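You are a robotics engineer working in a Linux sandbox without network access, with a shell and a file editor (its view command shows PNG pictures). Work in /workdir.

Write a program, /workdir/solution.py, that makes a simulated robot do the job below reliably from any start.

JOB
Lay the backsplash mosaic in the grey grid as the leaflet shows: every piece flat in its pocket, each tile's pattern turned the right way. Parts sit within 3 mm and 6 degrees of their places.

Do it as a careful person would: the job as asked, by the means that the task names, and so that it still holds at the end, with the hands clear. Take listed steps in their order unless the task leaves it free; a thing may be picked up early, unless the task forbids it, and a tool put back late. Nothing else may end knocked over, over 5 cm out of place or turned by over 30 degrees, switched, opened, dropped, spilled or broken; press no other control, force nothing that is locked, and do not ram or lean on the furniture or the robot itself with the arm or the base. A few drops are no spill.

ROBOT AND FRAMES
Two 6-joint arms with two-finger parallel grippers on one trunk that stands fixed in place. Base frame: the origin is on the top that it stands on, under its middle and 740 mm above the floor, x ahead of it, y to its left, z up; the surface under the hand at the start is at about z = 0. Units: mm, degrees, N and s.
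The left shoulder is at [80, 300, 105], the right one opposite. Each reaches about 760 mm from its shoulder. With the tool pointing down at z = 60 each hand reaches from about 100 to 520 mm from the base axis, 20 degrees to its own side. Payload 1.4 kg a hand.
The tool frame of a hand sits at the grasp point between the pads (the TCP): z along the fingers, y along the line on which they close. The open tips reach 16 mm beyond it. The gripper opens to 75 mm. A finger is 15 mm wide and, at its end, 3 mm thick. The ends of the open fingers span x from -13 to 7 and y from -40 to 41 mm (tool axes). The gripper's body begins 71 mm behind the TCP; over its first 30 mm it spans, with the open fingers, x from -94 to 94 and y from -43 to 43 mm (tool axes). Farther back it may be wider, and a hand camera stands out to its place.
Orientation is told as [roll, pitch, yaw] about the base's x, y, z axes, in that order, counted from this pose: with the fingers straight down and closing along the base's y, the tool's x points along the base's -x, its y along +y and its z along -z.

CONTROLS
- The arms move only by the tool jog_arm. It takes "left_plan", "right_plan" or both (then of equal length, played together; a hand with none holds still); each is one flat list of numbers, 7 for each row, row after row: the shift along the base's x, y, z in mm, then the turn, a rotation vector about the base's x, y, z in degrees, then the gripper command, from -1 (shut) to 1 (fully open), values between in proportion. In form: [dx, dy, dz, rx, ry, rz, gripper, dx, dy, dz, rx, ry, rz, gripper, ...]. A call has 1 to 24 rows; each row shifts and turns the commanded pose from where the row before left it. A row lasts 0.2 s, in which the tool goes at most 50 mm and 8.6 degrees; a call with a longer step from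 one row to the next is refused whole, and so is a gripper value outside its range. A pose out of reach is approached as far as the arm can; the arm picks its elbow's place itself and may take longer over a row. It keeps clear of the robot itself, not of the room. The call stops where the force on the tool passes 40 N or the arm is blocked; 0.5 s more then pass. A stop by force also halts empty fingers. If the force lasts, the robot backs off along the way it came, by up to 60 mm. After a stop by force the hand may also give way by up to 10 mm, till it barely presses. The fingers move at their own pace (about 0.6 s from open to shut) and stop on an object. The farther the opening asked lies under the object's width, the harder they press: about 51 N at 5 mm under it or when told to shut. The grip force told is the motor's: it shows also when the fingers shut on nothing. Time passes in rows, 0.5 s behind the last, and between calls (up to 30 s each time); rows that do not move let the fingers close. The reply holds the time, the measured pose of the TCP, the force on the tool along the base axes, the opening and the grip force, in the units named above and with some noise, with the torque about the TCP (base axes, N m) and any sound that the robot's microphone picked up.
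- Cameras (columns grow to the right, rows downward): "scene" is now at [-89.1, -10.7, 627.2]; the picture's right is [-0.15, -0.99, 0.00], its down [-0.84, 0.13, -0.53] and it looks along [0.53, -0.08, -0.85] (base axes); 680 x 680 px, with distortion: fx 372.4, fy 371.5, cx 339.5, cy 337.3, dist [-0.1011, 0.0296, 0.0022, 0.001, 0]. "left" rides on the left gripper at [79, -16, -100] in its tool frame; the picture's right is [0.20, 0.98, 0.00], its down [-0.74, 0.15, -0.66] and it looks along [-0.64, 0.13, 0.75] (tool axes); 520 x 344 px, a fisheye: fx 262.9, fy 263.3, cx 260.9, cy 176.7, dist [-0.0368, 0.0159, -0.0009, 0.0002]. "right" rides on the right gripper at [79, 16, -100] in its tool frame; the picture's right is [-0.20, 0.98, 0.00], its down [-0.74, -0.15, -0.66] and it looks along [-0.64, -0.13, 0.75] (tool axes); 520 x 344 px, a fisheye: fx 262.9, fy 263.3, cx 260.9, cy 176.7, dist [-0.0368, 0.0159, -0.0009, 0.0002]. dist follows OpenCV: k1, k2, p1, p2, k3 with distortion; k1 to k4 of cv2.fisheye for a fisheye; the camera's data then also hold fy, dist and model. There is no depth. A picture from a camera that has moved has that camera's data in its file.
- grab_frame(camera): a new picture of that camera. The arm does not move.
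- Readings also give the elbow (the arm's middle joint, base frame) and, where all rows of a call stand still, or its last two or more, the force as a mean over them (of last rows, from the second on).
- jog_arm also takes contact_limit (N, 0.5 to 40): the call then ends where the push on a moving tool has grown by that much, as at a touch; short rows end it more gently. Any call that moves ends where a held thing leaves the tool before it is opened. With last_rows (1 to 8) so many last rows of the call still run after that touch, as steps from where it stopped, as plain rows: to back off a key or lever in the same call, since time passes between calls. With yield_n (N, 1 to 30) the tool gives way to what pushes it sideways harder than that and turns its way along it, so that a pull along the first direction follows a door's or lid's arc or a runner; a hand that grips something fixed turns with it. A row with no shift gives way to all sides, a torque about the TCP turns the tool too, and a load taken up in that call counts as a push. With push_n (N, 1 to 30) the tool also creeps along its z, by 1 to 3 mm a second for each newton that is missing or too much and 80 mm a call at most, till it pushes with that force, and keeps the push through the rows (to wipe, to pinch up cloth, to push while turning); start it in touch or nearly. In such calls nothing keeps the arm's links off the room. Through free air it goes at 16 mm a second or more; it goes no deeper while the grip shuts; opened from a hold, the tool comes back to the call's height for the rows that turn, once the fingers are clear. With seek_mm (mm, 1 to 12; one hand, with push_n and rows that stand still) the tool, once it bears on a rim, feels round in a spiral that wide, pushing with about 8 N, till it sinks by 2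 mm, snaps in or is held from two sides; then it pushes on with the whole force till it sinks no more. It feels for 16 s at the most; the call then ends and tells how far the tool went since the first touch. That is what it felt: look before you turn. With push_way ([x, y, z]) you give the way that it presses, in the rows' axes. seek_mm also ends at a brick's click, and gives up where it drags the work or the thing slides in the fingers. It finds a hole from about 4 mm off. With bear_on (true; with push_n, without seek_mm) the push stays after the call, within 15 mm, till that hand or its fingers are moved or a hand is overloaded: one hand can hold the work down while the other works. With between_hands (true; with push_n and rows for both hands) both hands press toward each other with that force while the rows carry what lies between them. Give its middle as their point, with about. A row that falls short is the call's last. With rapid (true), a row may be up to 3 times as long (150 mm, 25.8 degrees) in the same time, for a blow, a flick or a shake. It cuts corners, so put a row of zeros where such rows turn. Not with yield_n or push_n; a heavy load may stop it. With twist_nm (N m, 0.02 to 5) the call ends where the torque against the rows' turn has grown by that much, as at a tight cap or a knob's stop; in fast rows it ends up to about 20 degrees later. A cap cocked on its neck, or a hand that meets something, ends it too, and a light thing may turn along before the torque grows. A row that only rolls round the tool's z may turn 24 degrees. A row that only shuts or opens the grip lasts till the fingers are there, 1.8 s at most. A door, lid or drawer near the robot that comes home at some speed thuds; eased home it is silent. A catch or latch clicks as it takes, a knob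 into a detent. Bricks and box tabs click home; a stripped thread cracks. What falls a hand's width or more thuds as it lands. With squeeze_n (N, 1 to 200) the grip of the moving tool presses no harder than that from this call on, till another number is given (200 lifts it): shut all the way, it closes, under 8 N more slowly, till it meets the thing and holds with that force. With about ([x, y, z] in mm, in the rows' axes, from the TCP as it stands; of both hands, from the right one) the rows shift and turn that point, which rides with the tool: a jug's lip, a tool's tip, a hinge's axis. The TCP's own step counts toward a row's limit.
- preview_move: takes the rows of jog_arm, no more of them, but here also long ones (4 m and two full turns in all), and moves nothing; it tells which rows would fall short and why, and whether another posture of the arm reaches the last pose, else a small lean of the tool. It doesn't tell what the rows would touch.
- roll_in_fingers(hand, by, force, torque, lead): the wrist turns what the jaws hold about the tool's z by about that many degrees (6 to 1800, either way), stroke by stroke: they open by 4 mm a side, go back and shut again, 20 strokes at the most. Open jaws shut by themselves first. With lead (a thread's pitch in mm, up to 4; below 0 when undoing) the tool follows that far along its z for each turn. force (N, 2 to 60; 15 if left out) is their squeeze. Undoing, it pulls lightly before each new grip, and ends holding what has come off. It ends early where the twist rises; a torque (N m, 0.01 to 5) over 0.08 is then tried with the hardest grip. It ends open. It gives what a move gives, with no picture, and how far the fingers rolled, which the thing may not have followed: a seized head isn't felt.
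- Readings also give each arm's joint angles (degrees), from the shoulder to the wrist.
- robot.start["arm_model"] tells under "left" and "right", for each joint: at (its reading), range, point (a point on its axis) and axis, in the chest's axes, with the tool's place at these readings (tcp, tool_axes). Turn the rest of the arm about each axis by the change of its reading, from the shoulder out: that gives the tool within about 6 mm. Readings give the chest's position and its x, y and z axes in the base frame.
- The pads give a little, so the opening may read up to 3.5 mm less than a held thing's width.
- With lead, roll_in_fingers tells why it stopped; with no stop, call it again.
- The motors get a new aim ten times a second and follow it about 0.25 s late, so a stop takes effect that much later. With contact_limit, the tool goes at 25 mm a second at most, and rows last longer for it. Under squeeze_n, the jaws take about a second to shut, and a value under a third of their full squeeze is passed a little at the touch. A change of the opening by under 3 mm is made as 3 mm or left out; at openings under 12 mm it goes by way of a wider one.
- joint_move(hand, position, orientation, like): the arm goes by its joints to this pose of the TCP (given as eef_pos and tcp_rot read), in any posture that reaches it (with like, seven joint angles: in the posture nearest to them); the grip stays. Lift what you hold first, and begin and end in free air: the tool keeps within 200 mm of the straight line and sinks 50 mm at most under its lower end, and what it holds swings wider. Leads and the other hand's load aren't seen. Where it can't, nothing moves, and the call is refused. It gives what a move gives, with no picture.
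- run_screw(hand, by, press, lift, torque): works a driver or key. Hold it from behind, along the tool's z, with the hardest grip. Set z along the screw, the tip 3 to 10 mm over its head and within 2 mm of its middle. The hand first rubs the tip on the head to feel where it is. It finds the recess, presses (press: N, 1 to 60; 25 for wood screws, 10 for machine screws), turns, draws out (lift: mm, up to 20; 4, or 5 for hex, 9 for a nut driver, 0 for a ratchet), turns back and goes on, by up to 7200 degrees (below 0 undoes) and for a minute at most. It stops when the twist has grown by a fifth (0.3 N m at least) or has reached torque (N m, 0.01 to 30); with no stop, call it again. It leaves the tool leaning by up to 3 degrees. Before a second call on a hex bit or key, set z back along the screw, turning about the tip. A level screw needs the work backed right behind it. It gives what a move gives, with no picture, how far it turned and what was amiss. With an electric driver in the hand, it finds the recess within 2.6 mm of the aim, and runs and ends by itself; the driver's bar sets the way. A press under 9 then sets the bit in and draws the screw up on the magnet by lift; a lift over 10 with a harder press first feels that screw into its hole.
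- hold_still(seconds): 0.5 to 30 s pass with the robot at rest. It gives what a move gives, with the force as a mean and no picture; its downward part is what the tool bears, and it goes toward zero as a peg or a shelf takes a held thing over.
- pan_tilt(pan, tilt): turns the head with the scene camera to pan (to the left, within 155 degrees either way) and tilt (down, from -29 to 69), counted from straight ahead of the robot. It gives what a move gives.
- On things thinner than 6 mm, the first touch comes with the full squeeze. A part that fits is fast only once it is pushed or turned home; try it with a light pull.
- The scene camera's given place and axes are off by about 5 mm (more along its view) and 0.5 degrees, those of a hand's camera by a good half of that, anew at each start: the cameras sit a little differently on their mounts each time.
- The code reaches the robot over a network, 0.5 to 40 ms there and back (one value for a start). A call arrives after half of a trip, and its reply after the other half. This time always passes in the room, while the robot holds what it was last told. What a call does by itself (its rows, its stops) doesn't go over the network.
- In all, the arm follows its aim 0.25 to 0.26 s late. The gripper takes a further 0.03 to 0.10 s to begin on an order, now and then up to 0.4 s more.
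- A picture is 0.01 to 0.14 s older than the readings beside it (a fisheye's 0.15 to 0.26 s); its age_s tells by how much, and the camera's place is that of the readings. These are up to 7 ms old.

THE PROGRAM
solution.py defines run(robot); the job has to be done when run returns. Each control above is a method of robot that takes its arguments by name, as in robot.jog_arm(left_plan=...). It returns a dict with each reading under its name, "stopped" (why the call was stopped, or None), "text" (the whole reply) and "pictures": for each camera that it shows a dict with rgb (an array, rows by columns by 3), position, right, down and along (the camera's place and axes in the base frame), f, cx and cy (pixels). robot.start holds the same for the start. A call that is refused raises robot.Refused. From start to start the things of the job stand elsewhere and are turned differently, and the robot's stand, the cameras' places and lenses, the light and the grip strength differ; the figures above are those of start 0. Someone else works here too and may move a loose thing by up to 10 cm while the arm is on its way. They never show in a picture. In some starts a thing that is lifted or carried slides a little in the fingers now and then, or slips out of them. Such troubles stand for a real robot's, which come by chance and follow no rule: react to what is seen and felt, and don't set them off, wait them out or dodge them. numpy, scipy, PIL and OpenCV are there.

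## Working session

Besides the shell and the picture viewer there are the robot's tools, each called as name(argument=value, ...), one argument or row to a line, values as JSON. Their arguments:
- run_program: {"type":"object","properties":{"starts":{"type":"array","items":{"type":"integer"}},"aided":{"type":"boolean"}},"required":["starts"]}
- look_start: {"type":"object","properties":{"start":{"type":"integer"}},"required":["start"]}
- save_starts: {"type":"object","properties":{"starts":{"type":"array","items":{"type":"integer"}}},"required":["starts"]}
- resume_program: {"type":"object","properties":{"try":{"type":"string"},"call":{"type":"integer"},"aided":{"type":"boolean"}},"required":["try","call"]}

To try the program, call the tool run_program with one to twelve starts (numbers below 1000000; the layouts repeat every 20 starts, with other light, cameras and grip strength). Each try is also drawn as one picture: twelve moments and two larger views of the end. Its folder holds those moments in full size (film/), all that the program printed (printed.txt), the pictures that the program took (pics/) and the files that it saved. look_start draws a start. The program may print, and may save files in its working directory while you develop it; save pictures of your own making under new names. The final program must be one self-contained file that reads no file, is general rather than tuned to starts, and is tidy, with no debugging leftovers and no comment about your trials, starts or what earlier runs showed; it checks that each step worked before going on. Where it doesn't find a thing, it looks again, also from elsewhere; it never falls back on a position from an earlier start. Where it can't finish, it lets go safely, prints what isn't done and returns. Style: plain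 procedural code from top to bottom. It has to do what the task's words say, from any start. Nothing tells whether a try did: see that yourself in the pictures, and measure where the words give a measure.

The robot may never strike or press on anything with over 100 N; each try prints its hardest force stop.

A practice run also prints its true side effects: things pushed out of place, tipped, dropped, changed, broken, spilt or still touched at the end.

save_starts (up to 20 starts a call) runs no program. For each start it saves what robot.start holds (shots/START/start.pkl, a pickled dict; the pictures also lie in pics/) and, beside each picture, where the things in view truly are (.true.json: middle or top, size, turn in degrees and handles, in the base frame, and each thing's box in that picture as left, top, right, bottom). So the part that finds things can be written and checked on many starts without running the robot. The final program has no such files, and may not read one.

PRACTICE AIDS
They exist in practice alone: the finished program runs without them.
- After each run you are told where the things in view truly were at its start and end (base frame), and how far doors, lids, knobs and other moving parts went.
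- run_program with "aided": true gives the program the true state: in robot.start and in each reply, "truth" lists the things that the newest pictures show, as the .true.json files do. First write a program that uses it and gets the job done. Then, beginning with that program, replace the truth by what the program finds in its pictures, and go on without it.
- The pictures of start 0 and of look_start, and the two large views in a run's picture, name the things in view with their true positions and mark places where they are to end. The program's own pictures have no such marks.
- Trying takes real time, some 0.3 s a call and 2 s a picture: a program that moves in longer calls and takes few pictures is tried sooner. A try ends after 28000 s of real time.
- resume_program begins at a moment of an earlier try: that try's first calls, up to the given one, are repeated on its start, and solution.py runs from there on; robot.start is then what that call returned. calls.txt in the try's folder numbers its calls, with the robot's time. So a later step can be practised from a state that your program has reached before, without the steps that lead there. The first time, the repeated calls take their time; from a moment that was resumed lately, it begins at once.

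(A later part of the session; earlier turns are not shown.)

View /workdir/pics/a.png

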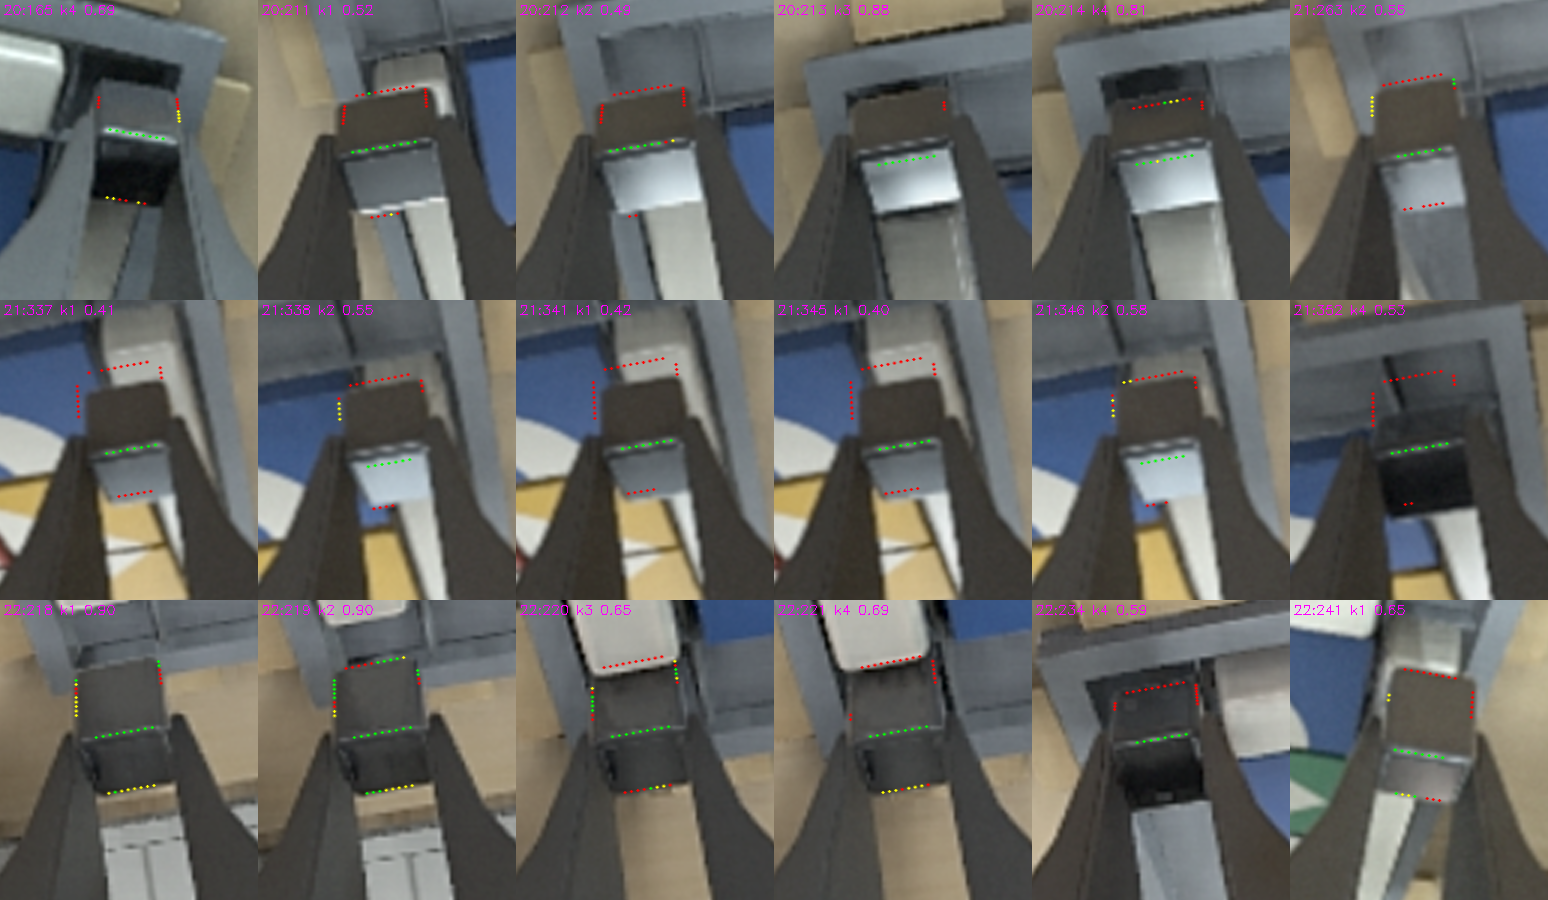

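```bash
cd /workdir && wc -l src/*.py && cat src/a_base.py src/b_vision.py
```

```text
  237 src/a_base.py
  288 src/b_vision.py
  332 src/c_arm.py
  487 src/d_job.py
 1344 total
"""Lay the backsplash mosaic of the leaflet in the grey grid.

The head camera finds the grid and the pieces. Each arm is then calibrated on the grid with its hand
camera, and every piece is picked, lowered into its pocket and checked under that camera.
Poses are 4 x 4 matrices in the base frame; units are mm and degrees.
"""
from functools import lru_cache
from itertools import product

import cv2
import numpy as np
from scipy.fft import irfft2, next_fast_len, rfft2
from scipy.ndimage import gaussian_filter1d
from scipy.optimize import linear_sum_assignment
from scipy.spatial.transform import Rotation

# The things of the job. A piece's frame lies in the middle of its top face, the grid's on its floor.
TILES = ('blue', 'yellow', 'green', 'red')
STRIPS = ('long', 'short')
SIZE = {'long': (204, 16, 15), 'short': (152, 16, 15), 'corner': (16, 16, 19),
        **{kind: (48, 48, 10) for kind in TILES}}
ROUNDING = {'long': 1.5, 'short': 1.5, 'corner': 1.5, **{kind: 0.8 for kind in TILES}}
SHEEN = 0.3  # by how much its glossy rim makes a dark corner piece look smaller
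SYMMETRY = {'grid': 180, 'long': 180, 'short': 180, 'corner': 90, **{kind: 360 for kind in TILES}}
COLOUR = {'blue': (45, 80, 160), 'yellow': (215, 165, 45), 'green': (50, 135, 90), 'red': (175, 55, 50),
          'long': (220, 218, 205), 'short': (220, 218, 205), 'corner': (45, 45, 48),
          'grid': (115, 130, 145), 'leaflet': (185, 190, 198), 'white': (225, 225, 215), 'wood': (180, 158, 115)}
SIDE_LIGHT = (0.64, 0.59, 0.48)
BOARD, STAND, FLOOR, RIM = 12.0, 19.0, 16.0, 21.0
GRID_INSIDE, GRID_OUTSIDE, BOARD_OUTSIDE = (99.0, 125.1), (105.8, 131.9), (160, 435)
RIBS_X, RIBS_Y = (-78, -26, 26, 78), (-104, -52, 0, 52, 104)
LEAFLET, LEAFLET_TILT = (150, 211), 60

# The leaflet's steps: kind, place in the grid and turn of each piece.
STEPS = (
    (('blue', 52, 78, 180), ('yellow', 52, 26, 180), ('yellow', 52, -26, 90), ('blue', 52, -78, 90)),
    (('green', 0, 78, 0), ('red', 0, 26, 180), ('red', 0, -26, 0), ('green', 0, -78, 180)),
    (('blue', -52, 78, -90), ('yellow', -52, 26, -90), ('yellow', -52, -26, 0), ('blue', -52, -78, 0)),
    (('short', 0, 114, 0), ('short', 0, -114, 0), ('long', 88, 0, 90), ('long', -88, 0, 90)),
    (('corner', 88, 114, 0), ('corner', 88, -114, 0), ('corner', -88, 114, 0), ('corner', -88, -114, 0)),
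)

# The hand, in tool axes. A finger's points are x, distance outward from its pad, and z.
DOWN = np.diag([-1.0, 1.0, -1.0])
OPEN = 75.0
FINGER_EDGES = (((6.02, 2.92, 16), (6.54, 7.42, -11.71), 1), ((6.54, 7.42, -11.71), (6.64, 21.13, -45), 1),
                ((-6.89, 0, 16), (-47.9, 0, -40), -1), ((6.02, 0, 16), (-6.89, 0, 16), -1))
FINGER_PARTS = (((6, 0, 16), (6, 3, 16), (-7, 0, 16), (-7, 3, 16),
                 (7, 0, -12), (7, 7.5, -12), (-27, 0, -12), (-27, 6, -12)),
                ((7, 0, -12), (7, 7.5, -12), (-27, 0, -12), (-27, 6, -12), (7, 0, -48), (7, 26, -48),
                 (-52, 0, -48), (7, 0, -75), (7, 26, -75), (-52, 0, -75)))
HAND_CORNERS = [(x, side * y, z) for side in (-1, 1)
                for x, y, z in ((94, 43, -71), (-94, 43, -71), (105, 40, -115), (0, 60, -45), (-20, 72, -70))]
TIP = (-0.4, 0, 16)
JOINTS = [0, 1, 3, 4, 5, 6]
LAG = np.array([0.07, 0.22, 0.1, 0.33, 0.4, 0.55])  # by how much friction holds each joint back

# Heights: of the hand over a piece while it looks, and of a carried piece's underside.
HOVER, CARRY = 45, 47


# ---------------------------------------------------------------- geometry

def pose_of(place=(0, 0, 0), turn=(0, 0, 0)):
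    """The pose with this place and this rotation vector."""
    pose = np.eye(4)
    pose[:3, :3] = Rotation.from_rotvec(np.radians(turn)).as_matrix()
    pose[:3, 3] = place
    return pose


def pose_with_axes(place, axes):
    return pose_of(place, Rotation.from_matrix(np.transpose(axes)).as_rotvec(degrees=True))


def level_pose(place, yaw):
    return pose_of(place, (0, 0, yaw))


def inverse(pose):
    return np.linalg.inv(pose)


def apply(pose, points):
    return np.asarray(points, float) @ pose[:3, :3].T + pose[:3, 3]


def difference(a, b):
    """Shift and rotation vector that lead from pose b to pose a."""
    turn = Rotation.from_matrix(a[:3, :3] @ b[:3, :3].T).as_rotvec()
    return np.r_[a[:3, 3] - b[:3, 3], np.degrees(turn)]


def motion_about(pivot, change):
    """The motion that shifts the pivot by change[:3] and turns about it by change[3:]."""
    motion = pose_of(turn=change[3:])
    motion[:3, 3] = pivot + change[:3] - motion[:3, :3] @ pivot
    return motion


def raised(pose, height):
    return pose_of((0, 0, height)) @ pose


def yaw_of(pose):
    return np.degrees(np.arctan2(pose[1, 0], pose[0, 0]))


def tilt_of(pose):
    return np.degrees(np.arccos(np.clip(pose[2, 2], -1, 1)))


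def wrapped(angle, period=360):
    return (angle + period / 2) % period - period / 2


def unit(vectors):
    return vectors / (np.linalg.norm(vectors, axis=-1, keepdims=True) + 1e-12)


def spread(*sigmas):
    return np.diag(np.square(sigmas, dtype=float))


# ---------------------------------------------------------------- what the things look like

def is_white(kind, x, y):
    """Where a tile's pattern is white."""
    if kind == 'blue':
        return np.abs(np.hypot(x - 24, y - 24) - 26.15) < 9.75
    if kind == 'red':
        return np.abs(np.hypot(x, y - 24) - 13.7) < 7.1
    if kind == 'yellow':
        return x + y > 6.05
    if kind == 'green':
        return (np.abs(x) < 20.1) & (y < 20 - 1.25 * np.abs(x)) & (y > 4.05 - 1.205 * np.abs(x))
    return np.zeros(np.shape(x), bool)


@lru_cache(None)
def blocks(kind):
    """The boxes that a thing is made of, as lowest and highest corner."""
    if kind == 'leaflet':
        return [(-np.r_[LEAFLET, 0.5], np.r_[LEAFLET, 0])]
    if kind != 'grid':
        x, y, z = np.array(SIZE[kind]) * (0.5, 0.5, 1)
        return [(np.array([-x, -y, -z]), np.array([x, y, 0]))]
    (ix, iy), (ox, oy), rim = GRID_INSIDE, GRID_OUTSIDE, RIM - FLOOR
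    corners = [((-ox, -oy, BOARD - FLOOR), (ox, oy, 0))]
    for s in (-1, 1):
        corners += [((s * ix, -oy, 0), (s * ox, oy, rim)), ((-ix, s * iy, 0), (ix, s * oy, rim))]
    return [(np.minimum(a, b), np.maximum(a, b)) for a, b in corners]


def line(a, b, trust=1.0, margin=2.0, spacing=2.2, rib=False, bulge=(0, 0, 0)):
    """Samples along an edge: point, direction, bulge, how far it can be trusted, and whether it is a rib's flank.

    The points of a rounded edge lie on its axis, and the bulge leads from there to the middle of the rounding.
    """
    a, b = np.array(a, float), np.array(b, float)
    length, way = np.linalg.norm(b - a), unit(b - a)
    along = np.linspace(margin, length - margin, max(3, int(length / spacing)))
    return np.c_[a + along[:, None] * way, np.tile(np.r_[way, bulge, trust, rib], (len(along), 1))]


def rectangle(x, y, z, trust=1.0, spacing=2.2):
    corners = [(x, y, z), (-x, y, z), (-x, -y, z), (x, -y, z)]
    return [line(corners[i - 1], corners[i], trust, spacing=spacing) for i in range(4)]


def arc(x, y, radius, first, last, count):
    a = np.radians(np.linspace(first, last, count))
    return np.c_[x + radius * np.cos(a), y + radius * np.sin(a), 0 * a, -np.sin(a), np.cos(a),
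                 np.tile((0, 0, 0, 0, 1, 0), (count, 1))]


@lru_cache(None)
def outline(kind):
    """Samples of all the edges of a thing. Edges at its foot lie in shadow and are trusted less."""
    if kind == 'grid':
        rim = RIM - FLOOR
        edges = rectangle(*GRID_OUTSIDE, rim, 1, 4) + rectangle(*GRID_INSIDE, rim, 0.9, 4)
        edges += rectangle(*GRID_OUTSIDE, BOARD - FLOOR, 0.1, 4)
        for s in (-1, 1):
            edges += [line((x + s, -104 * s, 1.65), (x + s, 104 * s, 1.65), 0.4, 5, 6, True) for x in RIBS_X]
            edges += [line((78 * s, y + s, 1.65), (-78 * s, y + s, 1.65), 0.4, 5, 6, True) for y in RIBS_Y]
        return np.vstack(edges)
    if kind == 'leaflet':
        return np.vstack(rectangle(*LEAFLET, 0, 1, 8))
    half, middle, edges = np.array(SIZE[kind]) / 2 - ROUNDING[kind], (0, 0, -SIZE[kind][2] / 2), []
    for axis, i, j in product(range(3), (-1, 1), (-1, 1)):
        way, side = np.roll((1, 0, 0), axis), np.roll((0, i, j), axis)
        edges.append(line(middle + half * (side - way), middle + half * (side + way), (0.15, 0.4, 1)[side[2] + 1],
                          1.2, 2.2 if half @ way > 10 else 1.2, bulge=ROUNDING[kind] * unit(side)))
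    if kind == 'blue':
        edges += [arc(24, 24, 16.4, 188, 262, 10), arc(24, 24, 35.9, 184, 266, 22)]
    if kind == 'red':
        edges += [arc(0, 24, 6.6, 195, 345, 10), arc(0, 24, 20.8, 186, 354, 28)]
    if kind == 'yellow':
        edges += [line((-17.95, 24, 0), (24, -17.95, 0), margin=4)]
    if kind == 'green':
        for side in (-20.1, 20.1):
            edges += [line((0, 20, 0), (side, -5.1, 0)), line((0, 4.05, 0), (side, -20.2, 0), margin=3),
                      line((side, -5.1, 0), (side, -20.2, 0), margin=3)]
    return np.vstack(edges)


def trace(eye, rays, things):
    """For each ray from the eye: the index of the thing that it meets (or -1), the colour and the distance."""
    who, far = np.full(len(rays), -1), np.full(len(rays), 1e9)
    colour = np.tile(np.array(COLOUR['wood'], float), (len(rays), 1))
    for index, thing in enumerate(things):
        kind, back = thing['kind'], inverse(thing['pose'])
        origin, ways = apply(back, eye), rays @ back[:3, :3].T
        near = np.flatnonzero(origin @ origin - (ways @ origin) ** 2 < np.sum(np.square(blocks(kind)[0][0])) + 99)
        ways = np.where(np.abs(ways[near]) < 1e-9, 1e-9, ways[near])
        for low, high in blocks(kind) if len(near) else ():
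            t1, t2 = (low - origin) / ways, (high - origin) / ways
            entries = np.minimum(t1, t2)
            t = entries.max(1)
            hit = (t < np.maximum(t1, t2).min(1)) & (t > 0) & (t < far[near])
            face, point = entries[hit].argmax(1), origin + ways[hit] * t[hit, None]
            shade = np.where(face[:, None] == 2, 1, 0.6 if kind == 'grid' else SIDE_LIGHT) * COLOUR[kind]
            shade[(face == 2) & (point[:, 2] > -1) & is_white(kind, point[:, 0], point[:, 1])] = COLOUR['white']
            who[near[hit]], colour[near[hit]], far[near[hit]] = index, shade, t[hit]
    return who, colour, far


def heights_under(points, things):
    """Height of the highest of the things, or else of the board or the table, at each point."""
    eye = np.r_[points[:, :2].mean(0), 1e4]
    rays = unit(points - eye)
    far = trace(eye, rays, things)[2]
    on_board = (np.abs(apply(inverse(things[0]['pose']), points)[:, :2]) < BOARD_OUTSIDE).all(1)
    return np.maximum(eye[2] + far * rays[:, 2], BOARD * on_board)


# ---------------------------------------------------------------- pictures

def view_of(picture):
    """A picture with the pose that its camera reports and a map of the pixels that can be used."""
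    pose = pose_with_axes(picture['position'], [picture['right'], picture['down'], picture['along']])
    image = picture['rgb'].astype(np.float32)
    return dict(picture, pose=pose, image=image, clear=np.ones(image.shape[:2], np.uint8))


def project(view, points):
    """Pixels of points of the base frame. Points far outside the view land off the picture."""
    x, y, z = np.moveaxis(apply(inverse(view['pose']), points), -1, 0)
    k, off_axis = view['dist'], np.hypot(x, y) + 1e-9
    if view['model'] == 'fisheye':
        angle = np.minimum(np.arctan2(off_axis, z), 1.5)
        scale = angle * np.polyval([k[3], k[2], k[1], k[0], 1], angle ** 2) / off_axis
        u, v = x * scale, y * scale
    else:
        z = np.maximum(z, off_axis / 2)
        x, y = x / z, y / z
        r2 = x * x + y * y
        scale = np.polyval([k[4], k[1], k[0], 1], r2)
        u = x * scale + 2 * k[2] * x * y + k[3] * (r2 + 2 * x * x)
        v = y * scale + 2 * k[3] * x * y + k[2] * (r2 + 2 * y * y)
    return np.stack([view['f'] * u + view['cx'], view['fy'] * v + view['cy']], -1)


def sample(image, pixels, method=cv2.INTER_LINEAR):
    return cv2.remap(image, pixels.astype(np.float32), None, method)


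def disc(radius):
    return cv2.getStructuringElement(cv2.MORPH_ELLIPSE, (2 * radius + 1, 2 * radius + 1))


def finger_hulls(gap):
    """Points all over each convex part of the two fingers, in tool axes."""
    parts = [(np.array(part) + (0, gap / 2, 0)) * (1, side, 1) for part in FINGER_PARTS for side in (-1, 1)]
    return [((2 * part[:, None] + part) / 3).reshape(-1, 3) for part in parts]


def mask_hand(view, mount, gap):
    """Strike the fingers, the gripper and the fisheye's dark corners from the usable pixels."""
    hidden = np.zeros_like(view['clear'])
    for points in finger_hulls(gap):
        pixels = project(dict(view, pose=mount), points).round().astype(np.int32)
        cv2.fillConvexPoly(hidden, cv2.convexHull(pixels), 1)
    rows, columns = np.indices(hidden.shape)
    hidden[(np.hypot(columns - view['cx'], rows - view['cy']) > view['f']) | (rows > view['cy'] + 105)] = 1
    hidden[:1], hidden[:, :1], hidden[:, -1:] = 1, 1, 1
    view['clear'] = 1 - cv2.dilate(hidden, disc(3))


def tones(colours):
    """Brightness and two hues on a log scale, where light and colour cast only add a constant."""
    mix = np.array([[0.2, 0.2, 0.2], [1, -1, 0], [0.35, 0.35, -0.7]])
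    return (np.log(np.maximum(colours, 0) + 15) @ mix.T).astype(np.float32)


def strip_faults(view, kind, pose):
    """In how many ways this isn't such a strip: it is whiter than either side, and goes on as far as its kind does."""
    along = np.r_[8:70:12, SIZE['long'][0] / 2 - np.array([12, 9, 6])]
    rows = [[(side * x, y, 0) for x in along] for y in (0, -24, 24) for side in (-1, 1)]
    pixels = project(view, apply(pose, rows))
    middle, left, right = tones(sample(view['image'], pixels))[..., 2].reshape(3, 2, -1)
    clear = sample(view['clear'], pixels, cv2.INTER_NEAREST).reshape(3, 2, -1) > 0
    goes_on = np.median(middle[:, -3:], 1) < np.median(middle[:, :-3]) + 0.08
    whiter = (np.minimum(left, right) > middle + 0.04)[clear.all(0)]
    return np.where(clear[0, :, -3:].all(1), goes_on != (kind == 'long'), 0.2).sum() + (whiter.sum() < 0.4 * len(whiter))


def search(view, kind, centre, radius):
    """Level poses near the centre at which the picture looks like a thing of this kind: (score, pose), best first."""
    size = 2 * np.array(GRID_OUTSIDE) if kind == 'grid' else SIZE[kind][:2]
    length, eye = np.hypot(*size), view['pose'][:3, 3]
    step = {'grid': 5, 'long': 3, 'short': 3, 'corner': 1.5}.get(kind, 2)
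    margin, reach = 4 if kind != 'corner' else 5, int(radius / step)
    half = int((length / 2 + 15) / step) + margin

    def plane(n):
        return np.asarray(centre) + step * np.moveaxis(np.mgrid[-n:n + 1, -n:n + 1, 0:1], 0, -1)[:, :, 0]

    def spectrum(a):
        return rfft2(a.astype(np.float32), shape, axes=(0, 1))

    def sums(product):
        return irfft2(product, shape, axes=(0, 1))[:2 * reach + 1, :2 * reach + 1]

    pixels = project(view, plane(half + reach))
    shape = (next_fast_len(len(pixels), True),) * 2
    blur = max(0.3, 0.4 * step * view['f'] / np.linalg.norm(eye - centre))
    image = tones(sample(cv2.GaussianBlur(view['image'], None, blur), pixels))
    clear = sample(view['clear'], pixels, cv2.INTER_NEAREST)
    f_clear, f_image = spectrum(clear), spectrum(clear[..., None] * image)
    f_square = spectrum(clear * (image ** 2).sum(2))
    rays = unit(plane(half) - eye).reshape(-1, 3)
    yaws = np.arange(0, SYMMETRY[kind], 15 if length < 100 else 3) - 90
    scores = []
    for yaw in yaws:
        who, colour, _ = trace(eye, rays, [dict(kind=kind, pose=level_pose(centre, yaw))])
        body = (who == 0).astype(np.uint8).reshape(2 * half + 1, -1)
        weight = body + cv2.dilate(body, disc(margin))
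        model = tones(cv2.GaussianBlur(colour.reshape(*body.shape, 3), None, 0.6))
        f_weight, f_model = spectrum(weight).conj(), spectrum(weight[..., None] * model).conj()
        count = np.maximum(sums(f_clear * f_weight), 1)
        seen, expected = sums(f_image * f_weight[..., None]), sums(f_clear[..., None] * f_model)
        both = sums((f_image * f_model).sum(2)) - (seen * expected).sum(2) / count
        in_image = sums(f_square * f_weight) - (seen ** 2).sum(2) / count
        in_model = sums(f_clear * spectrum(weight * (model ** 2).sum(2)).conj()) - (expected ** 2).sum(2) / count
        in_model = np.maximum(in_model, 0.1)
        scale = np.sqrt(np.maximum(in_image, 0.15 * in_model) * in_model)
        scores.append(both / scale * np.clip(count / weight.sum() / 0.3 - 1, 0, 1))
    best, turn = np.max(scores, 0).astype(np.float32), yaws[np.argmax(scores, 0)]
    peaks = np.argwhere((best >= cv2.dilate(best, disc(3))) & (best > 0.35))
    found = [(float(best[i, j]), level_pose(plane(reach)[i, j], turn[i, j])) for i, j in peaks]
    if kind in STRIPS:
        found = [(score - 0.25 * strip_faults(view, kind, pose), pose) for score, pose in found]
    return sorted(found, key=lambda match: -match[0])[:6]


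def edge_pixels(view, points, ways, across):
    """Pixels of edge samples, and the edges' normals in the picture on the side of 'across'."""
    pixels = project(view, points)
    tangent = unit(project(view, points + 0.2 * ways) - pixels)
    normal = np.c_[-tangent[:, 1], tangent[:, 0]]
    return pixels, normal * np.sign(((project(view, points + 0.2 * across) - pixels) * normal).sum(1))[:, None]


def edge_samples(eye, thing):
    """A thing's edge samples in the base frame: point, direction, depth in its box, trust and streak.

    A streak is an edge that shows as a line: 1 for a rib's dark flank, -1 for the glint on a corner piece.
    """
    samples, pose = outline(thing['kind']), thing['pose']
    points, trust, streak = apply(pose, samples[:, :3]), samples[:, 9], samples[:, 10]
    ways, bulge = samples[:, 3:6] @ pose[:3, :3].T, samples[:, 6:9] @ pose[:3, :3].T
    # A rounded edge is seen where the rays graze it, or else as a crease along its middle.
    across, radius = unit(np.cross(points - eye, ways)), np.linalg.norm(bulge, axis=1)
    sideways, forward = (across * bulge).sum(1), (np.cross(across, ways) * bulge).sum(1)
    angle = np.degrees(np.arctan2(np.abs(sideways), forward)) * (radius > 0)
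    crease, sheen = angle < 45, SHEEN * (thing['kind'] == 'corner')
    points = points + np.where(crease[:, None], bulge, across * (np.sign(sideways) * (radius - sheen))[:, None])
    if thing['kind'] == 'corner':
        streak = -1.0 * (crease & (trust == 1))
    # A face that is seen very obliquely mirrors the background, so its far edge doesn't show; nor do a strip's creases.
    return np.c_[points, ways, 0.45 * radius + sheen, trust, streak][(angle < 120) & ~(crease & (thing['kind'] in STRIPS))]


def visible_edges(view, things, chosen):
    """The edge samples of the chosen things that show in the picture and can't be mistaken for their neighbours."""
    eye = view['pose'][:3, 3]
    parts = [edge_samples(eye, things[index]) for index in chosen]
    samples = np.c_[np.vstack(parts), np.repeat(chosen, [len(part) for part in parts])]
    samples = samples[sample(view['clear'], project(view, samples[None, :, :3]), cv2.INTER_NEAREST)[0] > 0]
    if len(samples) == 0:
        return dict(points=samples)
    points, ways, (depth, trust, streak, owner) = samples[:, :3], samples[:, 3:6], samples[:, 6:].T
    rays, distance = unit(points - eye), np.linalg.norm(points - eye, axis=1)
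    across = np.cross(rays, ways)
    steps = np.array([-5, -2.5, -0.15, 0, 0.15, 2.5, 5])[:, None]
    fan = unit(rays + (steps / view['f'] + np.sign(steps) * depth / distance)[..., None] * unit(across))
    who, colour, far = (a.reshape(7, len(rays), *a.shape[1:]) for a in trace(eye, fan.reshape(-1, 3), things))
    # Beside a piece, the grid's floor lies in shadow.
    colour[(who == 0) & (owner > 0) & (eye[2] + far * fan[..., 2] < RIM - 0.5)] *= 0.5
    change, beside = colour[4] - colour[2], np.diff(colour, axis=0)[[0, 1, 4, 5]]
    contrast = np.linalg.norm(change, axis=1)
    distinct = ((np.linalg.norm(beside[1:3], axis=2) < 0.5 * contrast).all(0)
                & ((beside * change).sum(2) < 0.6 * contrast ** 2).all(0) & (contrast > 40))
    shows = (far[3] > distance - 4) & (who[[2, 4]] == owner).any(0) & (np.linalg.norm(across, axis=1) > 0.25)
    facing = (streak < 0) | (across[:, 2] < 0.25 * rays[:, 2])
    keep = shows & np.where(streak == 0, distinct, (who[1:6] == owner).all(0) & facing)
    pixels, normal = edge_pixels(view, points[keep], ways[keep], unit(across[keep]))
    trust = trust * np.where((owner > 0) & (len(chosen) > 1), 0.3, 1)
    return dict(points=points[keep], pixels=pixels, normal=normal, trust=trust[keep], streak=streak[keep],
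                owner=owner[keep],  # DEBUG
                before=colour[2][keep], after=colour[4][keep], inner=(who[2] == who[4])[keep])


def measure_edges(view, edges, reach):
    """How far along its normal each edge lies from where it is expected, in pixels, and how strong it is."""
    def slope(profile):
        return (profile[:, 4:] + profile[:, 3:-1] - profile[:, 1:-3] - profile[:, :-4]) / 2

    steps, normal = np.arange(-reach - 2, reach + 2.1, 0.5), edges['normal']
    pixels = edges['pixels'][:, None] + steps[:, None] * normal[:, None]
    tangent = np.c_[-normal[:, 1], normal[:, 0]][:, None]
    profile = np.mean([sample(view['image'], pixels + t * tangent, cv2.INTER_CUBIC) for t in (-1.2, 0, 1.2)], 0)
    profile, steps, rows = np.maximum(profile, 0), steps[2:-2], np.arange(len(normal))
    before, after = edges['before'], edges['after']
    change = unit(after) - unit(before)
    same_hue = np.linalg.norm(change, axis=1) < 0.16
    plain = same_hue | (np.maximum(before[:, 2], after[:, 2]) > 200)
    change[plain] = (after - before)[plain] * (0.6, 0.8, 1)
    # A dark line is a rising edge of the profile's slope, a bright line a falling one.
    streak = edges['streak'] != 0
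    profile[streak] = np.maximum(128 + 5 * gaussian_filter1d(profile[streak], 2.5, axis=1, order=1), 0)
    change[streak] = edges['streak'][streak, None]
    score = (slope(profile) * unit(change)[:, None]).sum(2)
    # Which of a thing's own faces is the brighter depends on the light.
    crease = same_hue & edges['inner'] & ~streak
    score[crease] = np.maximum(score[crease], -0.7 * score[crease])
    middle = score[:, 2:-2]
    peaks = np.where((middle >= score[:, 1:-3]) & (middle > score[:, 3:-1]) & (middle > 3), middle, 0)
    at = np.argmax(peaks * np.exp(-0.5 * (steps[2:-2] / (reach + 0.5)) ** 2), axis=1)
    strength = peaks[rows, at]

    # Blur acts on the light itself, so the exact place is taken with the gamma undone.
    light = slope((profile / 255) ** 2.2)
    light = (light * unit(light[rows, at + 2])[:, None]).sum(2)
    at = at + 1 + np.argmax([light[rows, at + k] for k in (1, 2, 3)], axis=0)
    a, b, c = light[rows, at - 1], light[rows, at], light[rows, at + 1]
    return steps[at] + np.clip(0.25 * (a - c) / np.minimum(a - 2 * b + c, -1e-9), -0.75, 0.75), strength


def edge_equations(view, edges, reach, pivot):
    """For each edge sample: how it moves with a motion about the pivot, its offset, strength and trust."""
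    points = edges['points']
    if len(points) == 0:
        return np.zeros((0, 9))
    moved = project(view, points + 0.1 * np.eye(3)[:, None]) - edges['pixels']
    gradient = (moved * edges['normal']).sum(2).T / 0.1
    offset, strength = measure_edges(view, edges, reach)
    return np.c_[gradient, np.radians(np.cross(points - pivot, gradient)), offset, strength, edges['trust']]


def align(views, edges_after, pivot, covariance, reaches, start=np.zeros(6)):
    """The motion about the pivot that brings a model's edges onto those of the pictures.

    edges_after(view, motion) gives the model's edge samples; the covariance tells how far it may be expected to move.
    Gives the motion, its remaining covariance and the number and share of the edges that were found, or None.
    """
    x, prior = np.array(start, float), np.linalg.inv(covariance)
    for reach in reaches:
        edges = [edges_after(view, motion_about(pivot, x)) for view in views]
        table = np.vstack([edge_equations(*seen, reach, pivot + x[:3]) for seen in zip(views, edges)])
        if len(table) < 6:
            return None
        design, (offset, strength, trust) = table[:, :6], table[:, 6:].T
        # Neighbouring samples share their errors, hence the large variance of a single one.
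        certainty = trust / (0.8 ** 2 + (10 / (strength + 1e-3)) ** 2)
        # From afar, only the clearest edges can be told from their neighbours.
        certainty *= trust == 1 if reach > 6 else 1
        change = np.zeros(6)
        for width in np.geomspace(reach, max(0.6, reach / 4), 5):
            weight = certainty / (1 + ((offset - design @ change) / width) ** 2) ** 2
            information = design.T @ (design * weight[:, None]) + prior
            change = np.linalg.solve(information, design.T @ (weight * offset) - prior @ x)
        x = x + change
    found = (np.abs(offset - design @ change) < 1) & (strength > 0)
    return dict(motion=motion_about(pivot, x), covariance=np.linalg.inv(information), count=int(found.sum()),
                edges=dict(offset=offset, rest=offset - design @ change, strength=strength, **{k: np.concatenate([e[k] for e in edges if k in e]) for k in ('pixels', 'normal', 'trust')}, view=np.repeat([v.get('number', 0) for v in views], [len(e['points']) for e in edges])), x=x,  # DEBUG
                share=np.average(found, weights=trust))


def align_things(views, things, chosen, pivot, covariance, reaches, start=np.zeros(6)):
    """Align the chosen things as one rigid group, while the others only hide and back them."""
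    def edges_after(view, motion):
        moved = [dict(t, pose=motion @ t['pose']) if i in chosen else t for i, t in enumerate(things)]
        return visible_edges(view, moved, chosen)

    return align(views, edges_after, pivot, covariance, reaches, start)


def find_mount(view, nominal):
    """The camera's true pose on the hand, from the outline of the open fingers, or None."""
    view = dict(view, pose=nominal)
    parts = []
    for side in (-1, 1):
        for a, b, outward in FINGER_EDGES:
            a, b = (np.array([a, b]) + (0, OPEN / 2, 0)) * (1, side, 1)
            samples = line(a, b, 0.3 if a[2] - b[2] > 50 else 1)
            parts.append(np.c_[samples, np.tile((0, side * outward, 0), (len(samples), 1))])
        samples = line((6.02, side * OPEN / 2, 16), (6.02, side * (OPEN / 2 + 2.92), 16), margin=0.95)
        parts.append(np.c_[samples, np.tile((0, 0, 1), (len(samples), 1))])
    samples = np.vstack(parts)
    never = np.zeros(len(samples), bool)

    def edges_after(view, motion):
        points = apply(motion, samples[:, :3])
        pixels, normal = edge_pixels(view, points, samples[:, 3:6], samples[:, 11:])
        return dict(points=points, pixels=pixels, normal=normal, trust=samples[:, 9], streak=never, inner=never,
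                    before=np.full(points.shape, 40.0), after=np.full(points.shape, 210.0))

    fit = align([view], edges_after, nominal[:3, 3], spread(3, 3, 3, 0.2, 0.2, 0.2), (20, 14, 8, 5, 3, 2, 2))
    note('mount', view, fit)  # DEBUG
    return inverse(fit['motion']) @ nominal if fit and fit['share'] > 0.6 else None
```

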